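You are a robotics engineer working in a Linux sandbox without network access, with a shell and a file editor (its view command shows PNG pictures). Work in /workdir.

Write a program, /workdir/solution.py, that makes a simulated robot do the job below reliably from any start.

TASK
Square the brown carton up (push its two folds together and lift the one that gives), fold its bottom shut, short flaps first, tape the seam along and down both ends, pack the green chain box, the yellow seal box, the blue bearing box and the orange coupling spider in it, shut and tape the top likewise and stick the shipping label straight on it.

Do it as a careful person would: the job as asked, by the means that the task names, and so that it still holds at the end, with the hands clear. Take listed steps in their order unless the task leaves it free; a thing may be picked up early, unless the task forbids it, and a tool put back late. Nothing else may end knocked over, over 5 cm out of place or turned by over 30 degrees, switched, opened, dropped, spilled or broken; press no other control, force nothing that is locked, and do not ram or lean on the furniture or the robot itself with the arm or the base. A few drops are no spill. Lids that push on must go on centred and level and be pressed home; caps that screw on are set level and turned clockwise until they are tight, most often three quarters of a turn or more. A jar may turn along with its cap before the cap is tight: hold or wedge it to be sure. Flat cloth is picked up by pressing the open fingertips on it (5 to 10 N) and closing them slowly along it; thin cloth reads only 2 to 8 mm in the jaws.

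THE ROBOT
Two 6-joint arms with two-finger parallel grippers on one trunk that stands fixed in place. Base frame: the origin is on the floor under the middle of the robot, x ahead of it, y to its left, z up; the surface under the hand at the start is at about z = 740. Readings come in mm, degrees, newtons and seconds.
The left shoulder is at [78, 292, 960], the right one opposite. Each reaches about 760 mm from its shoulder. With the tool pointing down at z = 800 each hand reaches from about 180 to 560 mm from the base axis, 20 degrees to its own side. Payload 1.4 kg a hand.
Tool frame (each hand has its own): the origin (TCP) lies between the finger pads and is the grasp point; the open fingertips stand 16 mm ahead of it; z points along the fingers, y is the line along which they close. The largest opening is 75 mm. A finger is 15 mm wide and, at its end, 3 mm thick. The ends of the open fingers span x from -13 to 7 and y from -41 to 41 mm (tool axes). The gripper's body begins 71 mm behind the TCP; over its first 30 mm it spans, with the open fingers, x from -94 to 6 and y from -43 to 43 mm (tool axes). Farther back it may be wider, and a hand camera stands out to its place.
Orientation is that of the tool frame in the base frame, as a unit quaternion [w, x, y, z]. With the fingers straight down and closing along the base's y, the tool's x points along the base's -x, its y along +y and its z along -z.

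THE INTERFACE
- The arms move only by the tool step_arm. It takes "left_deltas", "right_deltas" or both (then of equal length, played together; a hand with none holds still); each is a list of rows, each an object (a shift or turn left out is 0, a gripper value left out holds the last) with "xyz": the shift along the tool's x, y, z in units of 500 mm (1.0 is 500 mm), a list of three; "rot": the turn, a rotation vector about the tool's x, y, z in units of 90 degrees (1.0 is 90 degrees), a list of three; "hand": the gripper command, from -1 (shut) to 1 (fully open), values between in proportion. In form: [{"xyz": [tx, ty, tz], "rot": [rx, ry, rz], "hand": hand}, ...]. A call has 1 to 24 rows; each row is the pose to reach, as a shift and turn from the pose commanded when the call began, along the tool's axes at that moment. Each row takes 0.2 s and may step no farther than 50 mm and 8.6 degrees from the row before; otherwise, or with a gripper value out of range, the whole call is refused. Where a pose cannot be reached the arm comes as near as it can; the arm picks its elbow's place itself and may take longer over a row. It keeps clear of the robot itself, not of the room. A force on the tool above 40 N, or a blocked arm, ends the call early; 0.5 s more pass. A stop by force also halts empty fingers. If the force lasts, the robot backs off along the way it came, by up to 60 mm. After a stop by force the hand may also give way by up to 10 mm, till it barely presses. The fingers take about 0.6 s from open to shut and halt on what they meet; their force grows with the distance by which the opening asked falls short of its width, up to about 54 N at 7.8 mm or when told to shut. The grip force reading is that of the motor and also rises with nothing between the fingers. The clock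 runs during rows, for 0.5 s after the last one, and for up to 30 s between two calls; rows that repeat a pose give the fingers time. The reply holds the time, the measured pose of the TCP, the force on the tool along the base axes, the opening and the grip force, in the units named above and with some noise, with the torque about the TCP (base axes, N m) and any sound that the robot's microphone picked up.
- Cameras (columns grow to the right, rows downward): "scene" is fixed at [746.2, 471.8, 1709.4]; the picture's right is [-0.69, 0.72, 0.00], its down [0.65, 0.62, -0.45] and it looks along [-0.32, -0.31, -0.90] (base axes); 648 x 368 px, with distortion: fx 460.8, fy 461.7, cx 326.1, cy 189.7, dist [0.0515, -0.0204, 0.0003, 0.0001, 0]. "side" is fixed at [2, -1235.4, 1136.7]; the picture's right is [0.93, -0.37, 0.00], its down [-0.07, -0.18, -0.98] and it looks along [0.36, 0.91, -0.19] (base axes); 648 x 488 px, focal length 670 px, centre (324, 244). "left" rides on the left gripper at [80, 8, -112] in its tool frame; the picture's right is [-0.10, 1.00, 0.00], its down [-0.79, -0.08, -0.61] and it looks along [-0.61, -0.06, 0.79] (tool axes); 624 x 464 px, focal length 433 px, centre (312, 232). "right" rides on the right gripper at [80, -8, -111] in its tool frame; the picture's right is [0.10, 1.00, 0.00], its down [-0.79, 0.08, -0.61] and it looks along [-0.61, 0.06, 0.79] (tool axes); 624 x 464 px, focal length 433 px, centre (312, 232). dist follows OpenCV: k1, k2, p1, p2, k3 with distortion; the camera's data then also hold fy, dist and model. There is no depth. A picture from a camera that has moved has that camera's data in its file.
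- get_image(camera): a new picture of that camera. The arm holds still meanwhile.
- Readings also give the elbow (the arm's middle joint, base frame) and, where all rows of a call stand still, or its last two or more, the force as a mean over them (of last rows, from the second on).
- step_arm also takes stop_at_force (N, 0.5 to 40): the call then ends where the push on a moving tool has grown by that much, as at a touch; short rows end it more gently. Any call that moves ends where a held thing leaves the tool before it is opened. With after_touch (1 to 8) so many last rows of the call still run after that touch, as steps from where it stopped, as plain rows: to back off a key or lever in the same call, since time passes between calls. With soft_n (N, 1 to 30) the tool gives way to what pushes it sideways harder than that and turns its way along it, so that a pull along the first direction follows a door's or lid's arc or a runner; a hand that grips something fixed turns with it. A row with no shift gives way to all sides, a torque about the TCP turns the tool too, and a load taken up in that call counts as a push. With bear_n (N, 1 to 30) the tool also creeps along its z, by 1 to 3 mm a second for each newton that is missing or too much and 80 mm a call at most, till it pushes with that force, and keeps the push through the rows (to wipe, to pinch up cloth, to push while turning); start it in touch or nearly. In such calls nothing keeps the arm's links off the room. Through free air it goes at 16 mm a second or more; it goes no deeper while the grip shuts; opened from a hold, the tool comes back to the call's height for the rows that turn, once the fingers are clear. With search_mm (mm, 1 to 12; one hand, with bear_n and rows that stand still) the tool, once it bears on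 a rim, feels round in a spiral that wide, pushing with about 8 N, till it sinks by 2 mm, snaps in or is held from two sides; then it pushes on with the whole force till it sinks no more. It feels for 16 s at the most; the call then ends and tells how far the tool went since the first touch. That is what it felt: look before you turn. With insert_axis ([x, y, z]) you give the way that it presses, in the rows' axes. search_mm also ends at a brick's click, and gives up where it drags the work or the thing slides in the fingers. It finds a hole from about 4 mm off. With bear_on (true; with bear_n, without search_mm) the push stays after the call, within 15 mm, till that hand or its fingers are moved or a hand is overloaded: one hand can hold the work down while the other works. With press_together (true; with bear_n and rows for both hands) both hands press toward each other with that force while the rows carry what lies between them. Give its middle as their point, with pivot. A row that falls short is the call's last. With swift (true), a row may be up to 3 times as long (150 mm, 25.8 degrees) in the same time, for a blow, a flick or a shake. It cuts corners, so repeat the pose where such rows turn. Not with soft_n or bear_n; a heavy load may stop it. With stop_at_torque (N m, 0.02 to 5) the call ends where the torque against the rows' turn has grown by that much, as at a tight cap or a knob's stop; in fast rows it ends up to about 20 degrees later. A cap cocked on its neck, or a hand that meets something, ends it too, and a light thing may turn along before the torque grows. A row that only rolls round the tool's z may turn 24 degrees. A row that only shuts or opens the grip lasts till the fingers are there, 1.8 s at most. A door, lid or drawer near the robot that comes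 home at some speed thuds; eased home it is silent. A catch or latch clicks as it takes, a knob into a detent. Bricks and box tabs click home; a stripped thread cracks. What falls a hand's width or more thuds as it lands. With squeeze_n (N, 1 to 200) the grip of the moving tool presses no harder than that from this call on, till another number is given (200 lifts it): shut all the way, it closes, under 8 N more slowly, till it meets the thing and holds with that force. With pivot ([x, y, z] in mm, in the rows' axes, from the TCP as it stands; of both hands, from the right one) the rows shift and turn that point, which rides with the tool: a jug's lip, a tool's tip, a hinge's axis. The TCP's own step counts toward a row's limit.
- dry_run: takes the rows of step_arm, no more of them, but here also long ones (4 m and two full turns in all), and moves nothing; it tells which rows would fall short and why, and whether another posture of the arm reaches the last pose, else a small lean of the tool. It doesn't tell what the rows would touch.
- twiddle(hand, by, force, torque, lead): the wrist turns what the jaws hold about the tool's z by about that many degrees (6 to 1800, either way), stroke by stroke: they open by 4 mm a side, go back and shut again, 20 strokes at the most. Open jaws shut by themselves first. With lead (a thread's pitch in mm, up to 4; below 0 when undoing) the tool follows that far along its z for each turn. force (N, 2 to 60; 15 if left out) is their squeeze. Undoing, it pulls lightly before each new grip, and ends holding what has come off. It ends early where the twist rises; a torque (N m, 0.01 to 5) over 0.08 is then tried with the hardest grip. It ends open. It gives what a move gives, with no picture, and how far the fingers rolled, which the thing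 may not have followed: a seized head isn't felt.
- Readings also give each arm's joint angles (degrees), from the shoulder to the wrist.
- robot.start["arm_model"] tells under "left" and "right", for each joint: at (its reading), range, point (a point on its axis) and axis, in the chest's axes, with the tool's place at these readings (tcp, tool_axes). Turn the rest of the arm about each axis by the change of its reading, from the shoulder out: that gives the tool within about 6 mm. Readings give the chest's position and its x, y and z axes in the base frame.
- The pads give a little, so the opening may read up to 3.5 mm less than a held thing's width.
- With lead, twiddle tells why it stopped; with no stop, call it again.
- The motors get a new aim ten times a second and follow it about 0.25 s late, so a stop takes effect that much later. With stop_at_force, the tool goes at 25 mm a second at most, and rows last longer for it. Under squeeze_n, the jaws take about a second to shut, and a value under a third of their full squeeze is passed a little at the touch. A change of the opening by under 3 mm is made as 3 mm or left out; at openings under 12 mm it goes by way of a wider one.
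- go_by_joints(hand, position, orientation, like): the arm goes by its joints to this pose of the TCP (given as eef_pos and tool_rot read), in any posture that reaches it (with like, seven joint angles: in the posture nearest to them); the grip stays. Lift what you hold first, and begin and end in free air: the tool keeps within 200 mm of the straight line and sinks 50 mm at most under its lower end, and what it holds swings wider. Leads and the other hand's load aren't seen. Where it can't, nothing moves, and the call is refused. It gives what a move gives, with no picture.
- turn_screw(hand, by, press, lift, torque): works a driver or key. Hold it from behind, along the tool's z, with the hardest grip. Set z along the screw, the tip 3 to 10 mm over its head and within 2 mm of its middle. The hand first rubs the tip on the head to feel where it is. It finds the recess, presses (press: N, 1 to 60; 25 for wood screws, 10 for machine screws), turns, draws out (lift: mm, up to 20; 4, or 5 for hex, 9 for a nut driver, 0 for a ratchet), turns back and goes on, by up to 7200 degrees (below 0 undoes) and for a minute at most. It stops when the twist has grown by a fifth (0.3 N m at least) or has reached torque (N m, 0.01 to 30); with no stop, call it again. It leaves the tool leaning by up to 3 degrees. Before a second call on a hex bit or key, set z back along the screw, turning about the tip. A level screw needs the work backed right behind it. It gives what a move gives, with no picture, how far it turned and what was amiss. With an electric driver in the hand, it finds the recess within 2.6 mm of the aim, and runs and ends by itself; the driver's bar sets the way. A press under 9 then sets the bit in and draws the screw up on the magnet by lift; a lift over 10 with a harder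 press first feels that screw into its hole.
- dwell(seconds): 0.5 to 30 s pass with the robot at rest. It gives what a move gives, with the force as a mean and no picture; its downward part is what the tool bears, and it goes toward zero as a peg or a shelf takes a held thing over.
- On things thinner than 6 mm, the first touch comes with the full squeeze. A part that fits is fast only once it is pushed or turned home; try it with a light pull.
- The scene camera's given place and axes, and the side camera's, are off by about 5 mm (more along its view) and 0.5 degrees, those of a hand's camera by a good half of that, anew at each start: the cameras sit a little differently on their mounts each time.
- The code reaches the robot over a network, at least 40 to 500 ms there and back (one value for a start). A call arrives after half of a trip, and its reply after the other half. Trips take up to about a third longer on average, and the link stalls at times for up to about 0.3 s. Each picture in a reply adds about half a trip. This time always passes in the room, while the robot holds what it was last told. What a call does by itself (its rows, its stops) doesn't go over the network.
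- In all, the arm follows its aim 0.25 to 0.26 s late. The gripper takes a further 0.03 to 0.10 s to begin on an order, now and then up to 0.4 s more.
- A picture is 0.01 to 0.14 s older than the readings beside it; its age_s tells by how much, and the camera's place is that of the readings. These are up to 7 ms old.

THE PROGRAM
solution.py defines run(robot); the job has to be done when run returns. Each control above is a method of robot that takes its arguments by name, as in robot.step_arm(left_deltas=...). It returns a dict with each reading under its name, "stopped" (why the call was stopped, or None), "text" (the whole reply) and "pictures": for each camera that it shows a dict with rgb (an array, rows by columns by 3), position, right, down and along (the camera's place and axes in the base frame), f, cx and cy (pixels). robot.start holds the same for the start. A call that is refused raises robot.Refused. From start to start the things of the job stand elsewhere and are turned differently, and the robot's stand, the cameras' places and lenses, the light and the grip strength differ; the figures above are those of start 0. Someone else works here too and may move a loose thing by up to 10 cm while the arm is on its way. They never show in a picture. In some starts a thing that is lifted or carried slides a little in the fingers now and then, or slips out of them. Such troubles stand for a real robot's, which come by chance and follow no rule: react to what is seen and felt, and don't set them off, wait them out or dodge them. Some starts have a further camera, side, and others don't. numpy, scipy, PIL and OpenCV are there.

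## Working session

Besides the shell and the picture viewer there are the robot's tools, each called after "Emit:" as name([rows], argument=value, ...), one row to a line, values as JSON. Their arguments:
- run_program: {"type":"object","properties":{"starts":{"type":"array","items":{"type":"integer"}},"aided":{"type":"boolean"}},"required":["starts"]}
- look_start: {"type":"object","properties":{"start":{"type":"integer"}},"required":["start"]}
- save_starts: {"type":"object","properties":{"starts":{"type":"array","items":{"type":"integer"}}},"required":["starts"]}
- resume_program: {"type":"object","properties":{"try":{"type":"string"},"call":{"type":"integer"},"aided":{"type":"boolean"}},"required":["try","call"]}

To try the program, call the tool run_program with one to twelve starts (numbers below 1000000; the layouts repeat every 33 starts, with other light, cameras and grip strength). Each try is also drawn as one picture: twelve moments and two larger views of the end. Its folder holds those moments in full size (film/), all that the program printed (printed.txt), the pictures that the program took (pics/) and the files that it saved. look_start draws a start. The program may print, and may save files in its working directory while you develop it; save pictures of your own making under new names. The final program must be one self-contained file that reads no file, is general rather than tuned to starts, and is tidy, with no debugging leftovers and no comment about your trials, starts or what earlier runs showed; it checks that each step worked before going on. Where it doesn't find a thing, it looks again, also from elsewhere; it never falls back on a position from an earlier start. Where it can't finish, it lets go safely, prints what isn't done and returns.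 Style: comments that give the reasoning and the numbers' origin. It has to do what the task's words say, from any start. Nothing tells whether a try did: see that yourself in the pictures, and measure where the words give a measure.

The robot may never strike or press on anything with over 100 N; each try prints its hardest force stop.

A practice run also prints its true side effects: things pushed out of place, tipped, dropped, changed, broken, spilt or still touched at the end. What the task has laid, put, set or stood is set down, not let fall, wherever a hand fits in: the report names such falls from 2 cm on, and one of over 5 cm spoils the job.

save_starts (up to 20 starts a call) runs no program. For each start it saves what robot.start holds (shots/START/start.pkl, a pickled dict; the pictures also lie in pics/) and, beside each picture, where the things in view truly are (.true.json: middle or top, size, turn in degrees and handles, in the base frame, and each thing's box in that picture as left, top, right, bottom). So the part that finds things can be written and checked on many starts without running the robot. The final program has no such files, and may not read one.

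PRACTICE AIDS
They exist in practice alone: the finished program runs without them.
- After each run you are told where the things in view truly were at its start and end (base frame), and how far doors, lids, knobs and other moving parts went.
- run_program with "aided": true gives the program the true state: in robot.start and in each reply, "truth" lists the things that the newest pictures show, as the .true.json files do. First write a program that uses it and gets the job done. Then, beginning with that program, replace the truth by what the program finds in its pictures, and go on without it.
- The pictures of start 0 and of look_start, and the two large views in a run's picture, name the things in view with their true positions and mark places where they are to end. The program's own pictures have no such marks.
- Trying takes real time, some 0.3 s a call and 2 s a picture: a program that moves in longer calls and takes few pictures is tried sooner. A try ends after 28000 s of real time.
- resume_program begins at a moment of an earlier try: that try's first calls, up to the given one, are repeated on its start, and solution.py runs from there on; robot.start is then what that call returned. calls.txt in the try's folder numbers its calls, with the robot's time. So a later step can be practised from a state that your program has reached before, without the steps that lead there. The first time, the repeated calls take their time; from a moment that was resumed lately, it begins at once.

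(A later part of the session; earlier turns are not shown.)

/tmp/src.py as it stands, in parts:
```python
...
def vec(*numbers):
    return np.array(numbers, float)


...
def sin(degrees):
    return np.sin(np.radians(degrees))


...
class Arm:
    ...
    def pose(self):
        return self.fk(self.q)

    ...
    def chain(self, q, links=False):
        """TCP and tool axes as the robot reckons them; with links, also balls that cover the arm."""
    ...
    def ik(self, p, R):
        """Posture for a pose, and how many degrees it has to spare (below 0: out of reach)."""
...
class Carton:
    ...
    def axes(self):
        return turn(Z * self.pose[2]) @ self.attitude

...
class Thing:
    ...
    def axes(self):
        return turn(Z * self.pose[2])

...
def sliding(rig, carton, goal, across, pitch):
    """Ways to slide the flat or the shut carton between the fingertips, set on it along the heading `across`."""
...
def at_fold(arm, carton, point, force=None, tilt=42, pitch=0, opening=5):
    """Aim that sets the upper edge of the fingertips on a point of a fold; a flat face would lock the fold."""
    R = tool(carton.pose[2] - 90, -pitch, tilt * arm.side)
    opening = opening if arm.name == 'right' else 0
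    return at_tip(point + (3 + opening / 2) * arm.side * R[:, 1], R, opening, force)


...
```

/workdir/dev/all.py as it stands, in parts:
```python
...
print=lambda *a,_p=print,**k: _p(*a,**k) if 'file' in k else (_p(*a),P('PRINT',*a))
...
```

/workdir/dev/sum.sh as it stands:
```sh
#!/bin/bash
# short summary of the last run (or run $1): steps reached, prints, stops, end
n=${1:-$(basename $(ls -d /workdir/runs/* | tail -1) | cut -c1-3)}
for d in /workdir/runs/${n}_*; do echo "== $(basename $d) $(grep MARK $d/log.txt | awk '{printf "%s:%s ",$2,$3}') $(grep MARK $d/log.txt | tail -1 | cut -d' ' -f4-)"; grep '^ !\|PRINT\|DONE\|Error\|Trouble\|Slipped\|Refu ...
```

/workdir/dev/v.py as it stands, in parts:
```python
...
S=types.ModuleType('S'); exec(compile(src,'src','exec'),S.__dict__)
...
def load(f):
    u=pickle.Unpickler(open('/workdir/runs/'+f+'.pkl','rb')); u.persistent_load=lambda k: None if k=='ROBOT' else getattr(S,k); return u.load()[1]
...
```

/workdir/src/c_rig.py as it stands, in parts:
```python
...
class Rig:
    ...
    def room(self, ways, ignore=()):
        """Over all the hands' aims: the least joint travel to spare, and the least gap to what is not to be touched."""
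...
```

Emit:
run_program(starts=[1,3,6,12,20,29], aided=true)

```text
start 1: the program ran to its end; ended at 749 s after 450 calls; force stops 0; side effects: none; picture: runs/067_start1/film.png
truly, at the start (base frame, mm): brown carton middle [352.0, 144.0, 742.0], turned -84.0 degrees; green chain box middle [525.0, 297.0, 752.0], turned -163.0 degrees; brown carton inside top [307.0, 140.0, 818.0], turned -84.0 degrees; yellow seal box middle [315.0, 507.0, 755.0], turned 119.0 degrees; blue bearing box middle [373.0, 340.0, 750.0], turned 1.0 degrees; orange coupling spider middle [498.0, 421.0, 749.0], turned 128.0 degrees; shipping label middle [388.0, -412.0, 815.0], turned -95.0 degrees; brown carton back bottom flap middle [278.0, -14.0, 751.0], turned to 0.0 degrees (shut 90.0, open 0.0); brown carton right bottom flap middle [285.0, -43.0, 744.0], turned to -0.0 degrees (shut 90.0, open 0.0); brown carton back wall middle [366.0, -5.0, 751.0], turned to 178.0 degrees (shut 90.0, open 0.0); brown carton front bottom flap middle [263.0, 136.0, 742.0], turned to 0.0 degrees (shut 90.0, open 0.0); brown carton right wall middle [369.0, -35.0, 744.0], turned to 2.0 degrees (shut 90.0, open 0.0); brown carton left bottom flap middle [264.0, 166.0, 748.0], turned to 0.0 degrees (shut 90.0, open 0.0); brown carton left wall middle [349.0, 174.0, 748.0], turned to 2.0 degrees (shut 90.0, open 0.0); brown carton back top flap middle [455.0, 4.0, 751.0], turned to 0.0 degrees (shut 90.0, open 0.0); brown carton right top flap middle [454.0, -27.0, 744.0], turned to -0.0 degrees (shut 90.0, open 0.0)
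truly, at the end (base frame, mm): brown carton middle [364.0, 263.0, 742.0], turned -87.0 degrees; green chain box middle [568.0, 456.0, 752.0], turned -90.0 degrees; brown carton inside top [319.0, 261.0, 818.0], turned -87.0 degrees; yellow seal box middle [315.0, 507.0, 755.0], turned 119.0 degrees; blue bearing box middle [373.0, 408.0, 750.0], turned 119.0 degrees; orange coupling spider middle [498.0, 421.0, 749.0], turned 128.0 degrees; shipping label middle [388.0, -412.0, 815.0], turned -95.0 degrees; brown carton back bottom flap middle [282.0, 109.0, 751.0], turned to 0.0 degrees (shut 90.0, open 0.0); brown carton right bottom flap middle [287.0, 79.0, 744.0], turned to -0.0 degrees (shut 90.0, open 0.0); brown carton right wall middle [372.0, 83.0, 744.0], turned to 2.0 degrees (shut 90.0, open 0.0); brown carton front bottom flap middle [275.0, 259.0, 742.0], turned to 0.0 degrees (shut 90.0, open 0.0); brown carton back wall middle [371.0, 113.0, 751.0], turned to 178.0 degrees (shut 90.0, open 0.0); brown carton left bottom flap middle [278.0, 289.0, 748.0], turned to 0.0 degrees (shut 90.0, open 0.0); brown carton right top flap middle [457.0, 87.0, 744.0], turned to -0.0 degrees (shut 90.0, open 0.0); brown carton back top flap middle [460.0, 117.0, 751.0], turned to 0.0 degrees (shut 90.0, open 0.0); brown carton left wall middle [363.0, 293.0, 748.0], turned to 2.0 degrees (shut 90.0, open 0.0)
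truly, parts that move: brown carton back bottom flap turns from 90 (shut) to 0 (open) degrees: 0 at the start, 0 to 0 on the way, 0 at the end; brown carton right bottom flap turns from 90 (shut) to 0 (open) degrees: -0 at the start, -0 to -0 on the way, -0 at the end; brown carton back wall turns from 90 (shut) to 0 (open) degrees: 178 at the start, 178 to 178 on the way, 178 at the end; brown carton front bottom flap turns from 90 (shut) to 0 (open) degrees: 0 at the start, 0 to 0 on the way, 0 at the end; brown carton right wall turns from 90 (shut) to 0 (open) degrees: 2 at the start, 2 to 2 on the way, 2 at the end; brown carton left bottom flap turns from 90 (shut) to 0 (open) degrees: 0 at the start, 0 to 0 on the way, 0 at the end; brown carton left wall turns from 90 (shut) to 0 (open) degrees: 2 at the start, 2 to 2 on the way, 2 at the end; brown carton back top flap turns from 90 (shut) to 0 (open) degrees: 0 at the start, 0 to 0 on the way, 0 at the end
Trying again: the flat carton could not be slid to the work spot.
Trying again: the carton is not seen as it should be.

start 3: the program ran to its end; ended at 1665 s after 796 calls; force stops 0; side effects: none; picture: runs/067_start3/film.png
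truly, at the start (base frame, mm): brown carton middle [457.0, 19.0, 742.0], turned -71.0 degrees; green chain box middle [473.0, 447.0, 752.0], turned 123.0 degrees; brown carton inside top [415.0, 4.0, 818.0], turned -71.0 degrees; yellow seal box middle [362.0, 375.0, 755.0], turned 10.0 degrees; blue bearing box middle [379.0, 277.0, 750.0], turned 69.0 degrees; orange coupling spider middle [596.0, 256.0, 749.0], turned 86.0 degrees; shipping label middle [503.0, -492.0, 815.0], turned -78.0 degrees; brown carton front bottom flap middle [373.0, -10.0, 742.0], turned to 0.0 degrees (shut 90.0, open 0.0); brown carton left bottom flap middle [367.0, 20.0, 748.0], turned to 0.0 degrees (shut 90.0, open 0.0); brown carton back bottom flap middle [421.0, -152.0, 751.0], turned to 0.0 degrees (shut 90.0, open 0.0); brown carton right bottom flap middle [434.0, -179.0, 744.0], turned to -0.0 degrees (shut 90.0, open 0.0); brown carton left wall middle [447.0, 47.0, 748.0], turned to 2.0 degrees (shut 90.0, open 0.0); brown carton back wall middle [505.0, -123.0, 751.0], turned to 178.0 degrees (shut 90.0, open 0.0); brown carton left top flap middle [528.0, 74.0, 748.0], turned to 0.0 degrees (shut 90.0, open 0.0); red tape gun middle [463.0, -303.0, 769.0], turned -3.0 degrees; brown carton front top flap middle [541.0, 47.0, 742.0], turned to 0.0 degrees (shut 90.0, open 0.0)
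truly, at the end (base frame, mm): brown carton middle [481.0, -31.0, 792.0], turned -137.0 degrees; green chain box middle [412.0, 66.0, 759.0], turned -140.0 degrees; brown carton inside top [429.0, 25.0, 748.0], turned -137.0 degrees; yellow seal box middle [446.0, 12.0, 762.0], turned 39.0 degrees; blue bearing box middle [437.0, 6.0, 787.0], turned 131.0 degrees; orange coupling spider middle [438.0, 6.0, 806.0], turned 161.0 degrees; shipping label middle [503.0, -492.0, 815.0], turned -78.0 degrees; brown carton right top flap middle [349.0, -50.0, 877.0], turned to 1.3 degrees (shut 90.0, open 0.0); brown carton back top flap middle [371.0, 77.0, 881.0], turned to -0.7 degrees (shut 90.0, open 0.0); brown carton right wall middle [348.0, -50.0, 792.0], turned to 87.4 degrees (shut 90.0, open 0.0); brown carton back wall middle [372.0, 77.0, 792.0], turned to 92.6 degrees (shut 90.0, open 0.0); brown carton front top flap middle [481.0, -30.0, 881.0], turned to 1.0 degrees (shut 90.0, open 0.0); brown carton right bottom flap middle [375.0, -23.0, 746.0], turned to 89.9 degrees (shut 90.0, open 0.0); brown carton back bottom flap middle [398.0, 49.0, 742.0], turned to 90.2 degrees (shut 90.0, open 0.0); brown carton left top flap middle [504.0, 96.0, 877.0], turned to 0.0 degrees (shut 90.0, open 0.0); brown carton front bottom flap middle [455.0, -3.0, 742.0], turned to 90.2 degrees (shut 90.0, open 0.0)
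truly, parts that move: brown carton front bottom flap turns from 90 (shut) to 0 (open) degrees: 0 at the start, -0.8 to 90.4 on the way, 90.2 at the end; brown carton left bottom flap turns from 90 (shut) to 0 (open) degrees: 0 at the start, 0 to 164.9 on the way, 89.9 at the end; brown carton back bottom flap turns from 90 (shut) to 0 (open) degrees: 0 at the start, 0 to 90.4 on the way, 90.2 at the end; brown carton right bottom flap turns from 90 (shut) to 0 (open) degrees: -0 at the start, -0 to 167 on the way, 89.9 at the end; brown carton left wall turns from 90 (shut) to 0 (open) degrees: 2 at the start, 2 to 135 on the way, 87.4 at the end; brown carton back wall turns from 90 (shut) to 0 (open) degrees: 178 at the start, 45 to 178 on the way, 92.6 at the end; brown carton left top flap turns from 90 (shut) to 0 (open) degrees: 0 at the start, 0 to 0 on the way, 0 at the end; brown carton front top flap turns from 90 (shut) to 0 (open) degrees: 0 at the start, -0.2 to 6 on the way, 1 at the end
Trying again: the orange coupling spider was not found.
Trying again: the orange coupling spider was not found.

start 6: the program ran to its end; ended at 1783 s after 888 calls; force stops 0; side effects: none; picture: runs/067_start6/film.png
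truly, at the start (base frame, mm): brown carton middle [449.0, 0.0, 742.0], turned -79.0 degrees; green chain box middle [682.0, 382.0, 752.0], turned 78.0 degrees; brown carton inside top [405.0, -8.0, 818.0], turned -79.0 degrees; yellow seal box middle [484.0, 348.0, 755.0], turned 56.0 degrees; blue bearing box middle [550.0, 192.0, 750.0], turned 45.0 degrees; orange coupling spider middle [705.0, 32.0, 749.0], turned -58.0 degrees; shipping label middle [562.0, -485.0, 815.0], turned -84.0 degrees; brown carton front bottom flap middle [362.0, -17.0, 742.0], turned to 0.0 degrees (shut 90.0, open 0.0); brown carton left bottom flap middle [360.0, 14.0, 748.0], turned to 0.0 degrees (shut 90.0, open 0.0); brown carton back bottom flap middle [390.0, -164.0, 751.0], turned to 0.0 degrees (shut 90.0, open 0.0); brown carton right bottom flap middle [400.0, -193.0, 744.0], turned to -0.0 degrees (shut 90.0, open 0.0); brown carton left wall middle [443.0, 30.0, 748.0], turned to 2.0 degrees (shut 90.0, open 0.0); brown carton back wall middle [477.0, -147.0, 751.0], turned to 178.0 degrees (shut 90.0, open 0.0); brown carton right wall middle [483.0, -177.0, 744.0], turned to 2.0 degrees (shut 90.0, open 0.0); brown carton left top flap middle [527.0, 46.0, 748.0], turned to 0.0 degrees (shut 90.0, open 0.0); brown carton front top flap middle [536.0, 17.0, 742.0], turned to 0.0 degrees (shut 90.0, open 0.0)
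truly, at the end (base frame, mm): brown carton middle [392.0, 76.0, 792.0], turned 41.0 degrees; green chain box middle [456.0, -21.0, 758.0], turned -142.0 degrees; brown carton inside top [442.0, 18.0, 748.0], turned 41.0 degrees; yellow seal box middle [427.0, 32.0, 762.0], turned -143.0 degrees; blue bearing box middle [431.0, 33.0, 787.0], turned -141.0 degrees; orange coupling spider middle [461.0, 98.0, 756.0], turned -140.0 degrees; shipping label middle [472.0, 2.0, 845.0], turned -48.0 degrees
truly, parts that move: brown carton front bottom flap turns from 90 (shut) to 0 (open) degrees: 0 at the start, -0.3 to 90.5 on the way, 90 at the end; brown carton left bottom flap turns from 90 (shut) to 0 (open) degrees: 0 at the start, 0 to 165.9 on the way, 89.7 at the end; brown carton back bottom flap turns from 90 (shut) to 0 (open) degrees: 0 at the start, 0 to 90.4 on the way, 90 at the end; brown carton right bottom flap turns from 90 (shut) to 0 (open) degrees: -0 at the start, -0 to 163.2 on the way, 89.7 at the end; brown carton left wall turns from 90 (shut) to 0 (open) degrees: 2 at the start, 2 to 135 on the way, 87.4 at the end; brown carton back wall turns from 90 (shut) to 0 (open) degrees: 178 at the start, 45 to 178 on the way, 92.6 at the end; brown carton right wall turns from 90 (shut) to 0 (open) degrees: 2 at the start, 2 to 135 on the way, 87.4 at the end; brown carton left top flap turns from 90 (shut) to 0 (open) degrees: 0 at the start, 0 to 152.9 on the way, 90.1 at the end

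start 12: the program ran to its end; ended at 610 s after 368 calls; force stops 4, the hardest at 55 N; side effects: none; picture: runs/067_start12/film.png
truly, at the start (base frame, mm): brown carton middle [397.0, 24.0, 742.0], turned -1.0 degrees; green chain box middle [412.0, 318.0, 752.0], turned -85.0 degrees; brown carton inside top [397.0, -20.0, 818.0], turned -1.0 degrees; yellow seal box middle [317.0, 370.0, 755.0], turned -60.0 degrees; blue bearing box middle [313.0, 257.0, 750.0], turned 128.0 degrees; orange coupling spider middle [266.0, 160.0, 749.0], turned 76.0 degrees; shipping label middle [420.0, -396.0, 815.0], turned -97.0 degrees; brown carton left top flap middle [368.0, 110.0, 748.0], turned to 0.0 degrees (shut 90.0, open 0.0); brown carton front top flap middle [398.0, 113.0, 742.0], turned to 0.0 degrees (shut 90.0, open 0.0); brown carton left bottom flap middle [366.0, -60.0, 748.0], turned to 0.0 degrees (shut 90.0, open 0.0); brown carton left wall middle [367.0, 25.0, 748.0], turned to 2.0 degrees (shut 90.0, open 0.0); brown carton front bottom flap middle [396.0, -64.0, 742.0], turned to 0.0 degrees (shut 90.0, open 0.0); brown carton back top flap middle [548.0, 111.0, 751.0], turned to 0.0 degrees (shut 90.0, open 0.0); brown carton back wall middle [547.0, 22.0, 751.0], turned to 178.0 degrees (shut 90.0, open 0.0); red tape gun middle [491.0, -181.0, 769.0], turned 0.0 degrees; brown carton back bottom flap middle [546.0, -66.0, 751.0], turned to 0.0 degrees (shut 90.0, open 0.0)
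truly, at the end (base frame, mm): brown carton middle [326.0, 138.0, 742.0], turned -48.0 degrees; green chain box middle [416.0, 489.0, 752.0], turned -31.0 degrees; brown carton inside top [293.0, 108.0, 818.0], turned -48.0 degrees; yellow seal box middle [313.0, 479.0, 755.0], turned 74.0 degrees; blue bearing box middle [371.0, 418.0, 750.0], turned 134.0 degrees; orange coupling spider middle [474.0, 400.0, 749.0], turned 91.0 degrees; shipping label middle [420.0, -396.0, 815.0], turned -97.0 degrees; brown carton left top flap middle [368.0, 218.0, 748.0], turned to 0.0 degrees (shut 90.0, open 0.0); brown carton front top flap middle [391.0, 198.0, 742.0], turned to 0.0 degrees (shut 90.0, open 0.0); brown carton left wall middle [305.0, 160.0, 748.0], turned to 2.0 degrees (shut 90.0, open 0.0); brown carton back bottom flap middle [361.0, -32.0, 751.0], turned to -0.2 degrees (shut 90.0, open 0.0); brown carton front bottom flap middle [260.0, 78.0, 742.0], turned to 0.0 degrees (shut 90.0, open 0.0); brown carton right bottom flap middle [384.0, -52.0, 744.0], turned to -0.1 degrees (shut 90.0, open 0.0); brown carton left bottom flap middle [243.0, 103.0, 748.0], turned to 0.0 degrees (shut 90.0, open 0.0); brown carton back wall middle [427.0, 27.0, 751.0], turned to 178.0 degrees (shut 90.0, open 0.0); brown carton right wall middle [447.0, 5.0, 744.0], turned to 2.0 degrees (shut 90.0, open 0.0)
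truly, parts that move: brown carton left top flap turns from 90 (shut) to 0 (open) degrees: 0 at the start, 0 to 0 on the way, 0 at the end; brown carton front top flap turns from 90 (shut) to 0 (open) degrees: 0 at the start, 0 to 0 on the way, 0 at the end; brown carton left bottom flap turns from 90 (shut) to 0 (open) degrees: 0 at the start, 0 to 0 on the way, 0 at the end; brown carton left wall turns from 90 (shut) to 0 (open) degrees: 2 at the start, 2 to 2.1 on the way, 2 at the end; brown carton front bottom flap turns from 90 (shut) to 0 (open) degrees: 0 at the start, 0 to 0.1 on the way, 0 at the end; brown carton back top flap turns from 90 (shut) to 0 (open) degrees: 0 at the start, 0 to 0.5 on the way, 0.5 at the end; brown carton back wall turns from 90 (shut) to 0 (open) degrees: 178 at the start, 177.9 to 178 on the way, 178 at the end; brown carton back bottom flap turns from 90 (shut) to 0 (open) degrees: 0 at the start, -0.2 to 0.5 on the way, -0.2 at the end
Trying again: the tape gun could not be moved aside.
Trying again: the flat carton could not be slid to the work spot.
Trying again: there is no room to work on the carton.

start 20: the program ran to its end; ended at 348 s after 198 calls; force stops 0; side effects: none; picture: runs/067_start20/film.png
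truly, at the start (base frame, mm): brown carton middle [402.0, 56.0, 742.0], turned -90.0 degrees; green chain box middle [406.0, 277.0, 752.0], turned 93.0 degrees; brown carton inside top [357.0, 56.0, 818.0], turned -90.0 degrees; yellow seal box middle [306.0, 366.0, 755.0], turned -10.0 degrees; blue bearing box middle [563.0, 230.0, 750.0], turned 64.0 degrees; orange coupling spider middle [249.0, 227.0, 749.0], turned 38.0 degrees; shipping label middle [481.0, -442.0, 815.0], turned -112.0 degrees; brown carton back bottom flap middle [313.0, -94.0, 751.0], turned to 0.0 degrees (shut 90.0, open 0.0); brown carton front bottom flap middle [313.0, 56.0, 742.0], turned to 0.0 degrees (shut 90.0, open 0.0); brown carton right bottom flap middle [317.0, -124.0, 744.0], turned to -0.0 degrees (shut 90.0, open 0.0); brown carton left bottom flap middle [317.0, 86.0, 748.0], turned to 0.0 degrees (shut 90.0, open 0.0); brown carton back wall middle [402.0, -94.0, 751.0], turned to 178.0 degrees (shut 90.0, open 0.0); brown carton left wall middle [402.0, 86.0, 748.0], turned to 2.0 degrees (shut 90.0, open 0.0); brown carton right wall middle [402.0, -124.0, 744.0], turned to 2.0 degrees (shut 90.0, open 0.0); brown carton left top flap middle [487.0, 86.0, 748.0], turned to 0.0 degrees (shut 90.0, open 0.0); brown carton front top flap middle [491.0, 56.0, 742.0], turned to 0.0 degrees (shut 90.0, open 0.0)
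truly, at the end (base frame, mm): brown carton middle [402.0, 56.0, 742.0], turned -90.0 degrees; green chain box middle [405.0, 389.0, 752.0], turned -180.0 degrees; brown carton inside top [357.0, 56.0, 818.0], turned -90.0 degrees; yellow seal box middle [306.0, 366.0, 755.0], turned -10.0 degrees; blue bearing box middle [563.0, 230.0, 750.0], turned 64.0 degrees; orange coupling spider middle [249.0, 227.0, 749.0], turned 38.0 degrees; shipping label middle [481.0, -442.0, 815.0], turned -112.0 degrees; brown carton left top flap middle [487.0, 86.0, 748.0], turned to 0.0 degrees (shut 90.0, open 0.0); brown carton front top flap middle [491.0, 56.0, 742.0], turned to 0.0 degrees (shut 90.0, open 0.0); brown carton left wall middle [402.0, 86.0, 748.0], turned to 2.0 degrees (shut 90.0, open 0.0); carton leaflet middle [754.0, 42.0, 873.0], turned -91.0 degrees; brown carton left bottom flap middle [317.0, 86.0, 748.0], turned to 0.0 degrees (shut 90.0, open 0.0); brown carton front bottom flap middle [313.0, 56.0, 742.0], turned to 0.0 degrees (shut 90.0, open 0.0); brown carton back top flap middle [490.0, -94.0, 751.0], turned to 0.0 degrees (shut 90.0, open 0.0); brown carton back wall middle [402.0, -94.0, 751.0], turned to 178.0 degrees (shut 90.0, open 0.0)
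truly, parts that move: brown carton back bottom flap turns from 90 (shut) to 0 (open) degrees: 0 at the start, 0 to 0 on the way, 0 at the end; brown carton front bottom flap turns from 90 (shut) to 0 (open) degrees: 0 at the start, 0 to 0 on the way, 0 at the end; brown carton right bottom flap turns from 90 (shut) to 0 (open) degrees: -0 at the start, -0 to -0 on the way, -0 at the end; brown carton left bottom flap turns from 90 (shut) to 0 (open) degrees: 0 at the start, 0 to 0 on the way, 0 at the end; brown carton back wall turns from 90 (shut) to 0 (open) degrees: 178 at the start, 178 to 178 on the way, 178 at the end; brown carton left wall turns from 90 (shut) to 0 (open) degrees: 2 at the start, 2 to 2 on the way, 2 at the end; brown carton right wall turns from 90 (shut) to 0 (open) degrees: 2 at the start, 2 to 2 on the way, 2 at the end; brown carton left top flap turns from 90 (shut) to 0 (open) degrees: 0 at the start, 0 to 0 on the way, 0 at the end
Trying again: the orange coupling spider was not found.
Trying again: the blue bearing box could not be moved aside.

start 29: the program ran to its end; ended at 1628 s after 807 calls; force stops 0; side effects: none; picture: runs/067_start29/film.png
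truly, at the start (base frame, mm): brown carton middle [515.0, 170.0, 742.0], turned -90.0 degrees; green chain box middle [538.0, 365.0, 752.0], turned 28.0 degrees; brown carton inside top [470.0, 170.0, 818.0], turned -90.0 degrees; yellow seal box middle [430.0, 575.0, 755.0], turned -48.0 degrees; blue bearing box middle [659.0, 335.0, 750.0], turned -6.0 degrees; orange coupling spider middle [650.0, 492.0, 749.0], turned 49.0 degrees; shipping label middle [595.0, -320.0, 815.0], turned -90.0 degrees; brown carton back bottom flap middle [426.0, 20.0, 751.0], turned to 0.0 degrees (shut 90.0, open 0.0); brown carton right bottom flap middle [430.0, -10.0, 744.0], turned to -0.0 degrees (shut 90.0, open 0.0); brown carton left bottom flap middle [430.0, 200.0, 748.0], turned to 0.0 degrees (shut 90.0, open 0.0); brown carton front bottom flap middle [426.0, 170.0, 742.0], turned to 0.0 degrees (shut 90.0, open 0.0); brown carton back wall middle [515.0, 20.0, 751.0], turned to 178.0 degrees (shut 90.0, open 0.0); brown carton right wall middle [515.0, -10.0, 744.0], turned to 2.0 degrees (shut 90.0, open 0.0); brown carton left wall middle [515.0, 200.0, 748.0], turned to 2.0 degrees (shut 90.0, open 0.0); red tape gun middle [533.0, -171.0, 769.0], turned 2.0 degrees; brown carton back top flap middle [604.0, 20.0, 751.0], turned to 0.0 degrees (shut 90.0, open 0.0)
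truly, at the end (base frame, mm): brown carton middle [504.0, -32.0, 792.0], turned -135.0 degrees; green chain box middle [432.0, 63.0, 759.0], turned 41.0 degrees; brown carton inside top [449.0, 22.0, 748.0], turned -135.0 degrees; yellow seal box middle [462.0, 8.0, 762.0], turned 42.0 degrees; blue bearing box middle [461.0, 6.0, 787.0], turned -46.0 degrees; orange coupling spider middle [459.0, 7.0, 806.0], turned -15.0 degrees; shipping label middle [595.0, -320.0, 815.0], turned -90.0 degrees; brown carton back top flap middle [392.0, 73.0, 881.0], turned to -0.3 degrees (shut 90.0, open 0.0); brown carton right top flap middle [374.0, -55.0, 877.0], turned to 1.1 degrees (shut 90.0, open 0.0); brown carton front top flap middle [503.0, -32.0, 881.0], turned to 0.9 degrees (shut 90.0, open 0.0); brown carton left top flap middle [523.0, 97.0, 877.0], turned to 0.0 degrees (shut 90.0, open 0.0); brown carton back wall middle [392.0, 73.0, 792.0], turned to 91.3 degrees (shut 90.0, open 0.0); brown carton right wall middle [373.0, -56.0, 792.0], turned to 88.7 degrees (shut 90.0, open 0.0); brown carton left wall middle [523.0, 97.0, 792.0], turned to 88.7 degrees (shut 90.0, open 0.0); brown carton back bottom flap middle [419.0, 47.0, 742.0], turned to 90.2 degrees (shut 90.0, open 0.0); brown carton right bottom flap middle [399.0, -28.0, 746.0], turned to 89.9 degrees (shut 90.0, open 0.0)
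truly, parts that move: brown carton back bottom flap turns from 90 (shut) to 0 (open) degrees: 0 at the start, 0 to 90.3 on the way, 90.2 at the end; brown carton right bottom flap turns from 90 (shut) to 0 (open) degrees: -0 at the start, -0 to 158.3 on the way, 89.9 at the end; brown carton left bottom flap turns from 90 (shut) to 0 (open) degrees: 0 at the start, 0 to 158.6 on the way, 89.9 at the end; brown carton front bottom flap turns from 90 (shut) to 0 (open) degrees: 0 at the start, -0.4 to 90.3 on the way, 90.2 at the end; brown carton back wall turns from 90 (shut) to 0 (open) degrees: 178 at the start, 45 to 178 on the way, 91.3 at the end; brown carton right wall turns from 90 (shut) to 0 (open) degrees: 2 at the start, 2 to 135 on the way, 88.7 at the end; brown carton left wall turns from 90 (shut) to 0 (open) degrees: 2 at the start, 2 to 135 on the way, 88.7 at the end; brown carton back top flap turns from 90 (shut) to 0 (open) degrees: 0 at the start, -3.4 to 2.8 on the way, -0.3 at the end
Trying again: the yellow seal box was not found.
Trying again: the yellow seal box was not found.
Trying again: the yellow seal box was not found.
```

```bash
cd /workdir && dev/sum.sh
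```

```text
== 067_start1 k0:57 k1:135 crash:450  t=749 real=612
PRINT Trying again: the flat carton could not be slid to the work spot.
PRINT Trying again: the carton is not seen as it should be.
    raise Trouble('there is no room to work on the carton')
<run_path>.Trouble: there is no room to work on the carton
== 067_start12 k0:55 k1:218 crash:368  t=610 real=475
 ! 315 n/slide_flat/slide/watch/look/go  3 (right hand): F  
 ! 324 slide_flat/slide/move  
 ! 325 ain/slide_flat/slide/settle/move  
 ! 326 ain/slide_flat/slide/settle/move  
 ! 327 slide_flat/slide/move  
 ! 328 slide_flat/slide/move  
 ! 329 slide_flat/slide/move  
 ! 333 n/slide_flat/slide/watch/look/go  3 (right hand): F  
PRINT Trying again: the flat carton could not be slid to the work spot.
PRINT Trying again: there is no room to work on the carton.
    raise Trouble('there is no room to work on the carton')
<run_path>.Trouble: there is no room to work on the carton
== 067_start20 k0:57 crash:198  t=348 real=290
PRINT Trying again: the orange coupling spider was not found.
PRINT Trying again: the blue bearing box could not be moved aside.
    raise Trouble(f'the 
<run_path>.Trouble: the blue bearing box could not be moved aside
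== 067_start29 k0:112 k1:202 k2:224 k3:248 k4:260 k5:261 k6:275 k7:288 k8:331 k9:503 k10:529 crash:807  t=1628 real=1528
PRINT Trying again: the yellow seal box was not found.
   bare_stretches 420 ['seam', 'near end']
PRINT Trying again: the yellow seal box was not found.
PRINT Trying again: the yellow seal box was not found.
    raise Trouble(f'the 
<run_path>.Trouble: the orange coupling spider was not found
== 067_start3 k0:57 k1:119 k2:158 k3:183 k4:195 k5:196 k6:221 k7:235 k8:279 k9:531 k10:558 crash:796  t=1664 real=1696
   bare_stretches 366 ['seam', 'near end']
   bare_stretches 450 ['near end']
   bare_stretches 530 ['near end']
PRINT Trying again: the orange coupling spider was not found.
PRINT Trying again: the orange coupling spider was not found.
    raise Trouble(f'the 
<run_path>.Trouble: the orange coupling spider is out of reach
== 067_start6 k0:55 k1:103 k2:125 k3:151 k4:164 k5:165 k6:191 k7:203 k8:249 k9:416 k10:446 k11:607 k12:619 k13:644 k14:656 k15:698 k16:772 k17:858 k18:882  t=1775 real=1878
   bare_stretches 337 ['seam', 'near end']
DONE [] [392  76 792] bbf=90 btf=90 fbf=90 ftf=90 lbf=90 ltf=90 lw=87 rbf=90 rtf=94
```

```bash
cd /workdir
sed -n '1p' runs/067_start1/log.txt | cut -c1-200; sed -n '/MARK k1 /,$p' runs/067_start1/log.txt | grep watch | cut -c1-70 | head -8; awk '$1>=140 && $1<=156' runs/067_start1/trace.txt | sed 's/main\/attempt\///; s/slide_flat\///' | grep -v look | cut -c1-130
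```

```text
{'front': np.float64(230.0), 'right': np.float64(-565.0), 'left': np.float64(650.0), 'spot': array([430.,  20., 740.])} [359.2  69.8 -84.7]
   watch 140 0.85 [359.6  69.8 -84.8] op[2.]  | 
   watch 158 0.90 [359.   77.2 -84.9] op[2.]  | 
   watch 176 0.80 [361.3  85.3 -84.6] op[2.]  | 
   watch 195 0.91 [357.8  92.6 -84.9] op[2.]  | 
   watch 212 0.87 [358.4 100.4 -85.1] op[2.]  | 
   watch 230 0.97 [360.3 105.  -85.3] op[2.]  | 
   watch 249 0.95 [357.3 111.9 -85.2] op[2.]  | 
   watch 258 0.94 [355.  112.2 -85.3] op[2.6]  | 
141 258 slide/bring/go L[304 118 967] F[2 0 0] g75 R[ 374 -130  810] F[-3 -1  0] g0  
142 260 slide/bring/go L[342 273 817] F[ 1 -1  1] g0 R[ 374 -130  810] F[-2  0  1] g0  
143 261 slide/move L[341 273 776] F[-2  0  0] g0 R[ 375 -130  773] F[0 0 1] g0  
144 262 slide/settle/move L[341 272 775] F[0 0 1] g0 R[ 376 -131  772] F[0 1 2] g0  
145 263 slide/move L[343 270 765] F[0 0 1] g0 R[ 376 -130  763] F[1 0 0] g0  
146 264 slide/settle/move L[342 270 764] F[0 0 1] g0 R[ 375 -129  759] F[-1  0  0] g0  
147 265 slide/settle/move L[342 270 764] F[0 0 1] g0 R[ 375 -129  760] F[ 0  0 -1] g0  
148 266 slide/move L[343 247 766] F[-2  0  2] g0 R[ 372 -110  763] F[0 0 0] g0  
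149 270 slide/move L[430 236 765] F[-3  0  1] g0 R[ 430 -119  764] F[-3 -1  0] g0  
150 272 slide/move L[430 262 830] F[ 0  0 -1] g0 R[ 428 -145  828] F[ 0  0 -1] g0  
```

```bash
cd /workdir && python3 - <<'E'
import json,glob
print({(round(j['f'],1),j['cx'],j['cy']) for j in (json.load(open(f)) for f in glob.glob('shots/*/pics/000_left.json')+glob.glob('shots/*/pics/000_right.json'))} if 'f' in json.load(open('shots/1/pics/000_left.json')) else json.load(open('shots/1/pics/000_left.json')))
import sys; sys.path.insert(0,'dev')
from v import *
for st in (1,3,6,12,20,29):
    rig=load(f'067_start{st}/k0')
    print(st,*[f'{a.offset} {a.seat} {a.mount[:3]}' for a in rig.arms],sep='\n   ')
E
for s in 3 6 29; do grep 'take_folds/move' runs/067_start$s/trace.txt | head -3 | sed 's/main.*take_folds//' | cut -c1-110; done; ls runs/067_start1/film
```

```text
{(432.8, 312.0, 232.0)}
1
   [ 0.1  1.   0.5 -0.5  0.7 -2.3] [ 2.2 -1.2 -5.2 -0.5 -1.1  0. ] [-3.1  0.6  7.2]
   [ 0.4 -0.1 -0.6  0.3  1.6  2.2] [-1.3  1.2 -5.6 -0.6 -0.3  0. ] [-0.2 -0.3 -2.2]
3
   [-0.1  0.8  0.   1.2 -1.5  2.7] [ 6.4  4.6 -1.2  0.1 -0.4  0. ] [-3.2  1.3  0.5]
   [ 0.9 -0.2  0.8 -2.3  2.  -0.6] [-5.5 -3.8  2.2 -0.2 -0.1  0. ] [0.3 0.6 3.6]
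6
   [ 0.3  1.2  0.2  3.2 -0.5  0.2] [ 5.5  1.6 -3.6  0.1 -0.8  0. ] [-2.  -0.6  3.9]
   [ 0.8  0.7 -0.3  1.7  1.8 -2.8] [-2.  -1.9 -2.8  0.2 -0.2  0. ] [-1.3  5.3  2.8]
12
   [-0.8  0.7  0.4  2.9 -0.3  0.3] [10.7 -1.7 -4.9  0.2 -0.9  0. ] [ 2.7  0.2 -2.4]
   [ 0.8  0.6  0.5 -4.7  0.4 -0.6] [-10.7   2.6  -0.3  -0.6  -1.1   0. ] [-1.8  0.   4.2]
20
   [-0.2  0.4 -0.9  0.1 -0.   0.5] [-1.7  0.1 -6.5 -0.2 -0.2  0. ] [1.4 0.  2. ]
   [-0.8  0.7  0.1 -0.9 -2.3  1.6] [-1.4 -2.3 -5.3 -0.3 -1.2  0. ] [ 0.8 -0.7  1.6]
29
   [-0.3  1.   0.  -2.4 -1.8  1.6] [-5.2  4.7 -0.5 -0.4 -0.7  0. ] [-1.8 -1.9  1.2]
   [-0.8  0.7 -0.3  0.7 -0.7  4.7] [ 2.5 -4.2 -0.6  0.1  0.1  0. ] [-1.9 -1.6  6. ]
161 304 /move L[429 270 763] F[-2 -1  0] g0 R[ 439 -151  771] F[0 0 1] g6  
165 309 /move L[433 272 749] F[2 2 3] g0 R[ 438 -150  759] F[ 0 -2  6] g5  
166 311 /move L[433 269 749] F[2 7 5] g0 R[ 439 -146  759] F[-1 -5  5] g6  
128 224 /move L[439 288 766] F[0 1 1] g0 R[ 446 -138  776] F[0 0 0] g5  
132 229 /move L[443 290 750] F[-1  0  1] g0 R[ 446 -141  761] F[0 0 3] g4  
133 230 /move L[444 287 750] F[4 5 5] g0 R[ 444 -138  760] F[-1 -5  8] g5  
227 424 /move L[453 271 766] F[-2 -1  1] g0 R[ 449 -146  767] F[-4  0  2] g5  
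229 427 /move L[453 273 751] F[2 2 3] g0 R[ 449 -146  752] F[ 0 -2  3] g5  
230 428 /move L[453 270 751] F[4 6 5] g0 R[ 449 -143  752] F[-2 -5  6] g5  
00_0s.png
01_29s.png
02_70s.png
03_101s.png
04_134s.png
05_190s.png
06_238s.png
07_333s.png
08_414s.png
09_513s.png
10_706s.png
11_749s.png
```

```bash
cd /workdir && cat > /tmp/t.py <<'E'
import sys; sys.path.insert(0,'dev')
from v import *
rig=load('067_start1/k1'); c=rig.carton; c.pose[:]=359.6,69.8,-84.8
for pitch in (0,12,24,36):
    w=S.sliding(rig,c,S.vec(430,60,-90),95.2,pitch)
    for a in rig.arms: print(pitch,a.name,[np.round(a.chain(a.ik(x.p,x.R)[0]-a.offset)[0]).tolist() for x in w[a][2:4]],w[a][2].p+w[a][2].R@S.FINGERTIP,rig.room({a:w[a]},[c]))
E
python3 /tmp/t.py | head -4; python3 -c "
from PIL import Image; im=Image.open('/workdir/runs/067_start1/film/07_333s.png'); print(im.size); im.save('/tmp/m.png')"
```

```text
0 left [[342.0, 269.0, 764.0], [344.0, 255.0, 764.0]] [342.  263.  742.1] (np.float64(34.70111627293573), np.float64(26.90363059779395))
0 right [[375.0, -129.0, 761.0], [374.0, -115.0, 761.0]] [ 377.2 -123.4  742.1] (np.float64(40.6060507940313), np.float64(26.903630597793835))
12 left [[339.0, 269.0, 765.0], [340.0, 255.0, 765.0]] [342.  263.  743.3] (np.float64(39.339382199015034), np.float64(31.798850772320975))
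12 right [[372.0, -130.0, 762.0], [370.0, -116.0, 762.0]] [ 377.2 -123.4  743.3] (np.float64(55.348990493975094), np.float64(31.798850772320975))
(640, 400)
```

View /tmp/m.png

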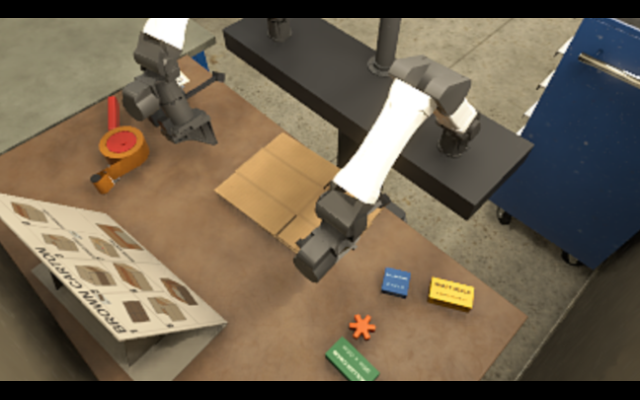

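```bash
cd /workdir && cat > /tmp/t.py <<'E'
import sys; sys.path.insert(0,'dev')
from v import *
for st in (3,6,29):
    rig=load(f'067_start{st}/k2'); c=rig.carton; along=c.axes[:,0]
    for a,l in ((rig.left,6),(rig.right,11)):
        x=S.at_fold(a,c,S.vec(*c.pose[:2],740+l*S.sin(42))-along*a.side*198)
        print(st,a.name,np.round(a.chain(a.ik(x.p,x.R)[0]-a.offset)[0]))
E
python3 /tmp/t.py;  for s in 3 6 29; do grep 'slide_flat/slide/move' runs/067_start$s/trace.txt | sed -n '3,4p' | sed 's/main.*slide_flat//' | cut -c1-110;  sed -n '/MARK k1 /,/MARK k2/p' runs/067_start$s/log.txt | grep watch | cut -c1-60; done
```

```text
3 left [432. 271. 752.]
3 right [ 439. -150.  760.]
6 left [442. 288. 755.]
6 right [ 446. -139.  765.]
29 left [452. 271. 755.]
29 right [ 450. -146.  757.]
134 255 /slide/move L[423 117 762] F[-2  6  4] g0 R[ 536 -229  760] F[ 4 -4  1] g0  
135 258 /slide/move L[432 239 762] F[-2  0  0] g0 R[ 428 -115  763] F[ 2  1 -1] g0  
   watch 123 0.95 [479.8 -56.3 -71.3] op[2.]  | 
   watch 140 0.81 [451.3  71.4 -92.7] op[2.]  | 
   watch 157 0.90 [433.9  59.7 -89.7] op[2.]  | 
118 209 /slide/move L[431  95 769] F[-2  0  1] g0 R[ 495 -251  763] F[ 3 -1 -1] g0  
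119 212 /slide/move L[446 238 762] F[-3  1  1] g0 R[ 446 -114  766] F[ 2  0 -1] g0  
   watch 107 0.95 [453.3 -75.5 -78.8] op[2.]  | 
   watch 124 0.91 [434.7  71.6 -89.7] op[2.]  | 
217 407 /slide/move L[513 278 757] F[ 3  4 -2] g0 R[517 -86 761] F[-1 -5 -1] g0  
218 409 /slide/move L[444 248 755] F[ 2  4 -2] g0 R[ 450 -119  757] F[ 2 -2 -1] g0  
   watch 206 0.95 [517.7  92.1 -90.5] op[2.1]  | 
   watch 223 0.92 [452.2  61.7 -90.7] op[2.1]  | 
```

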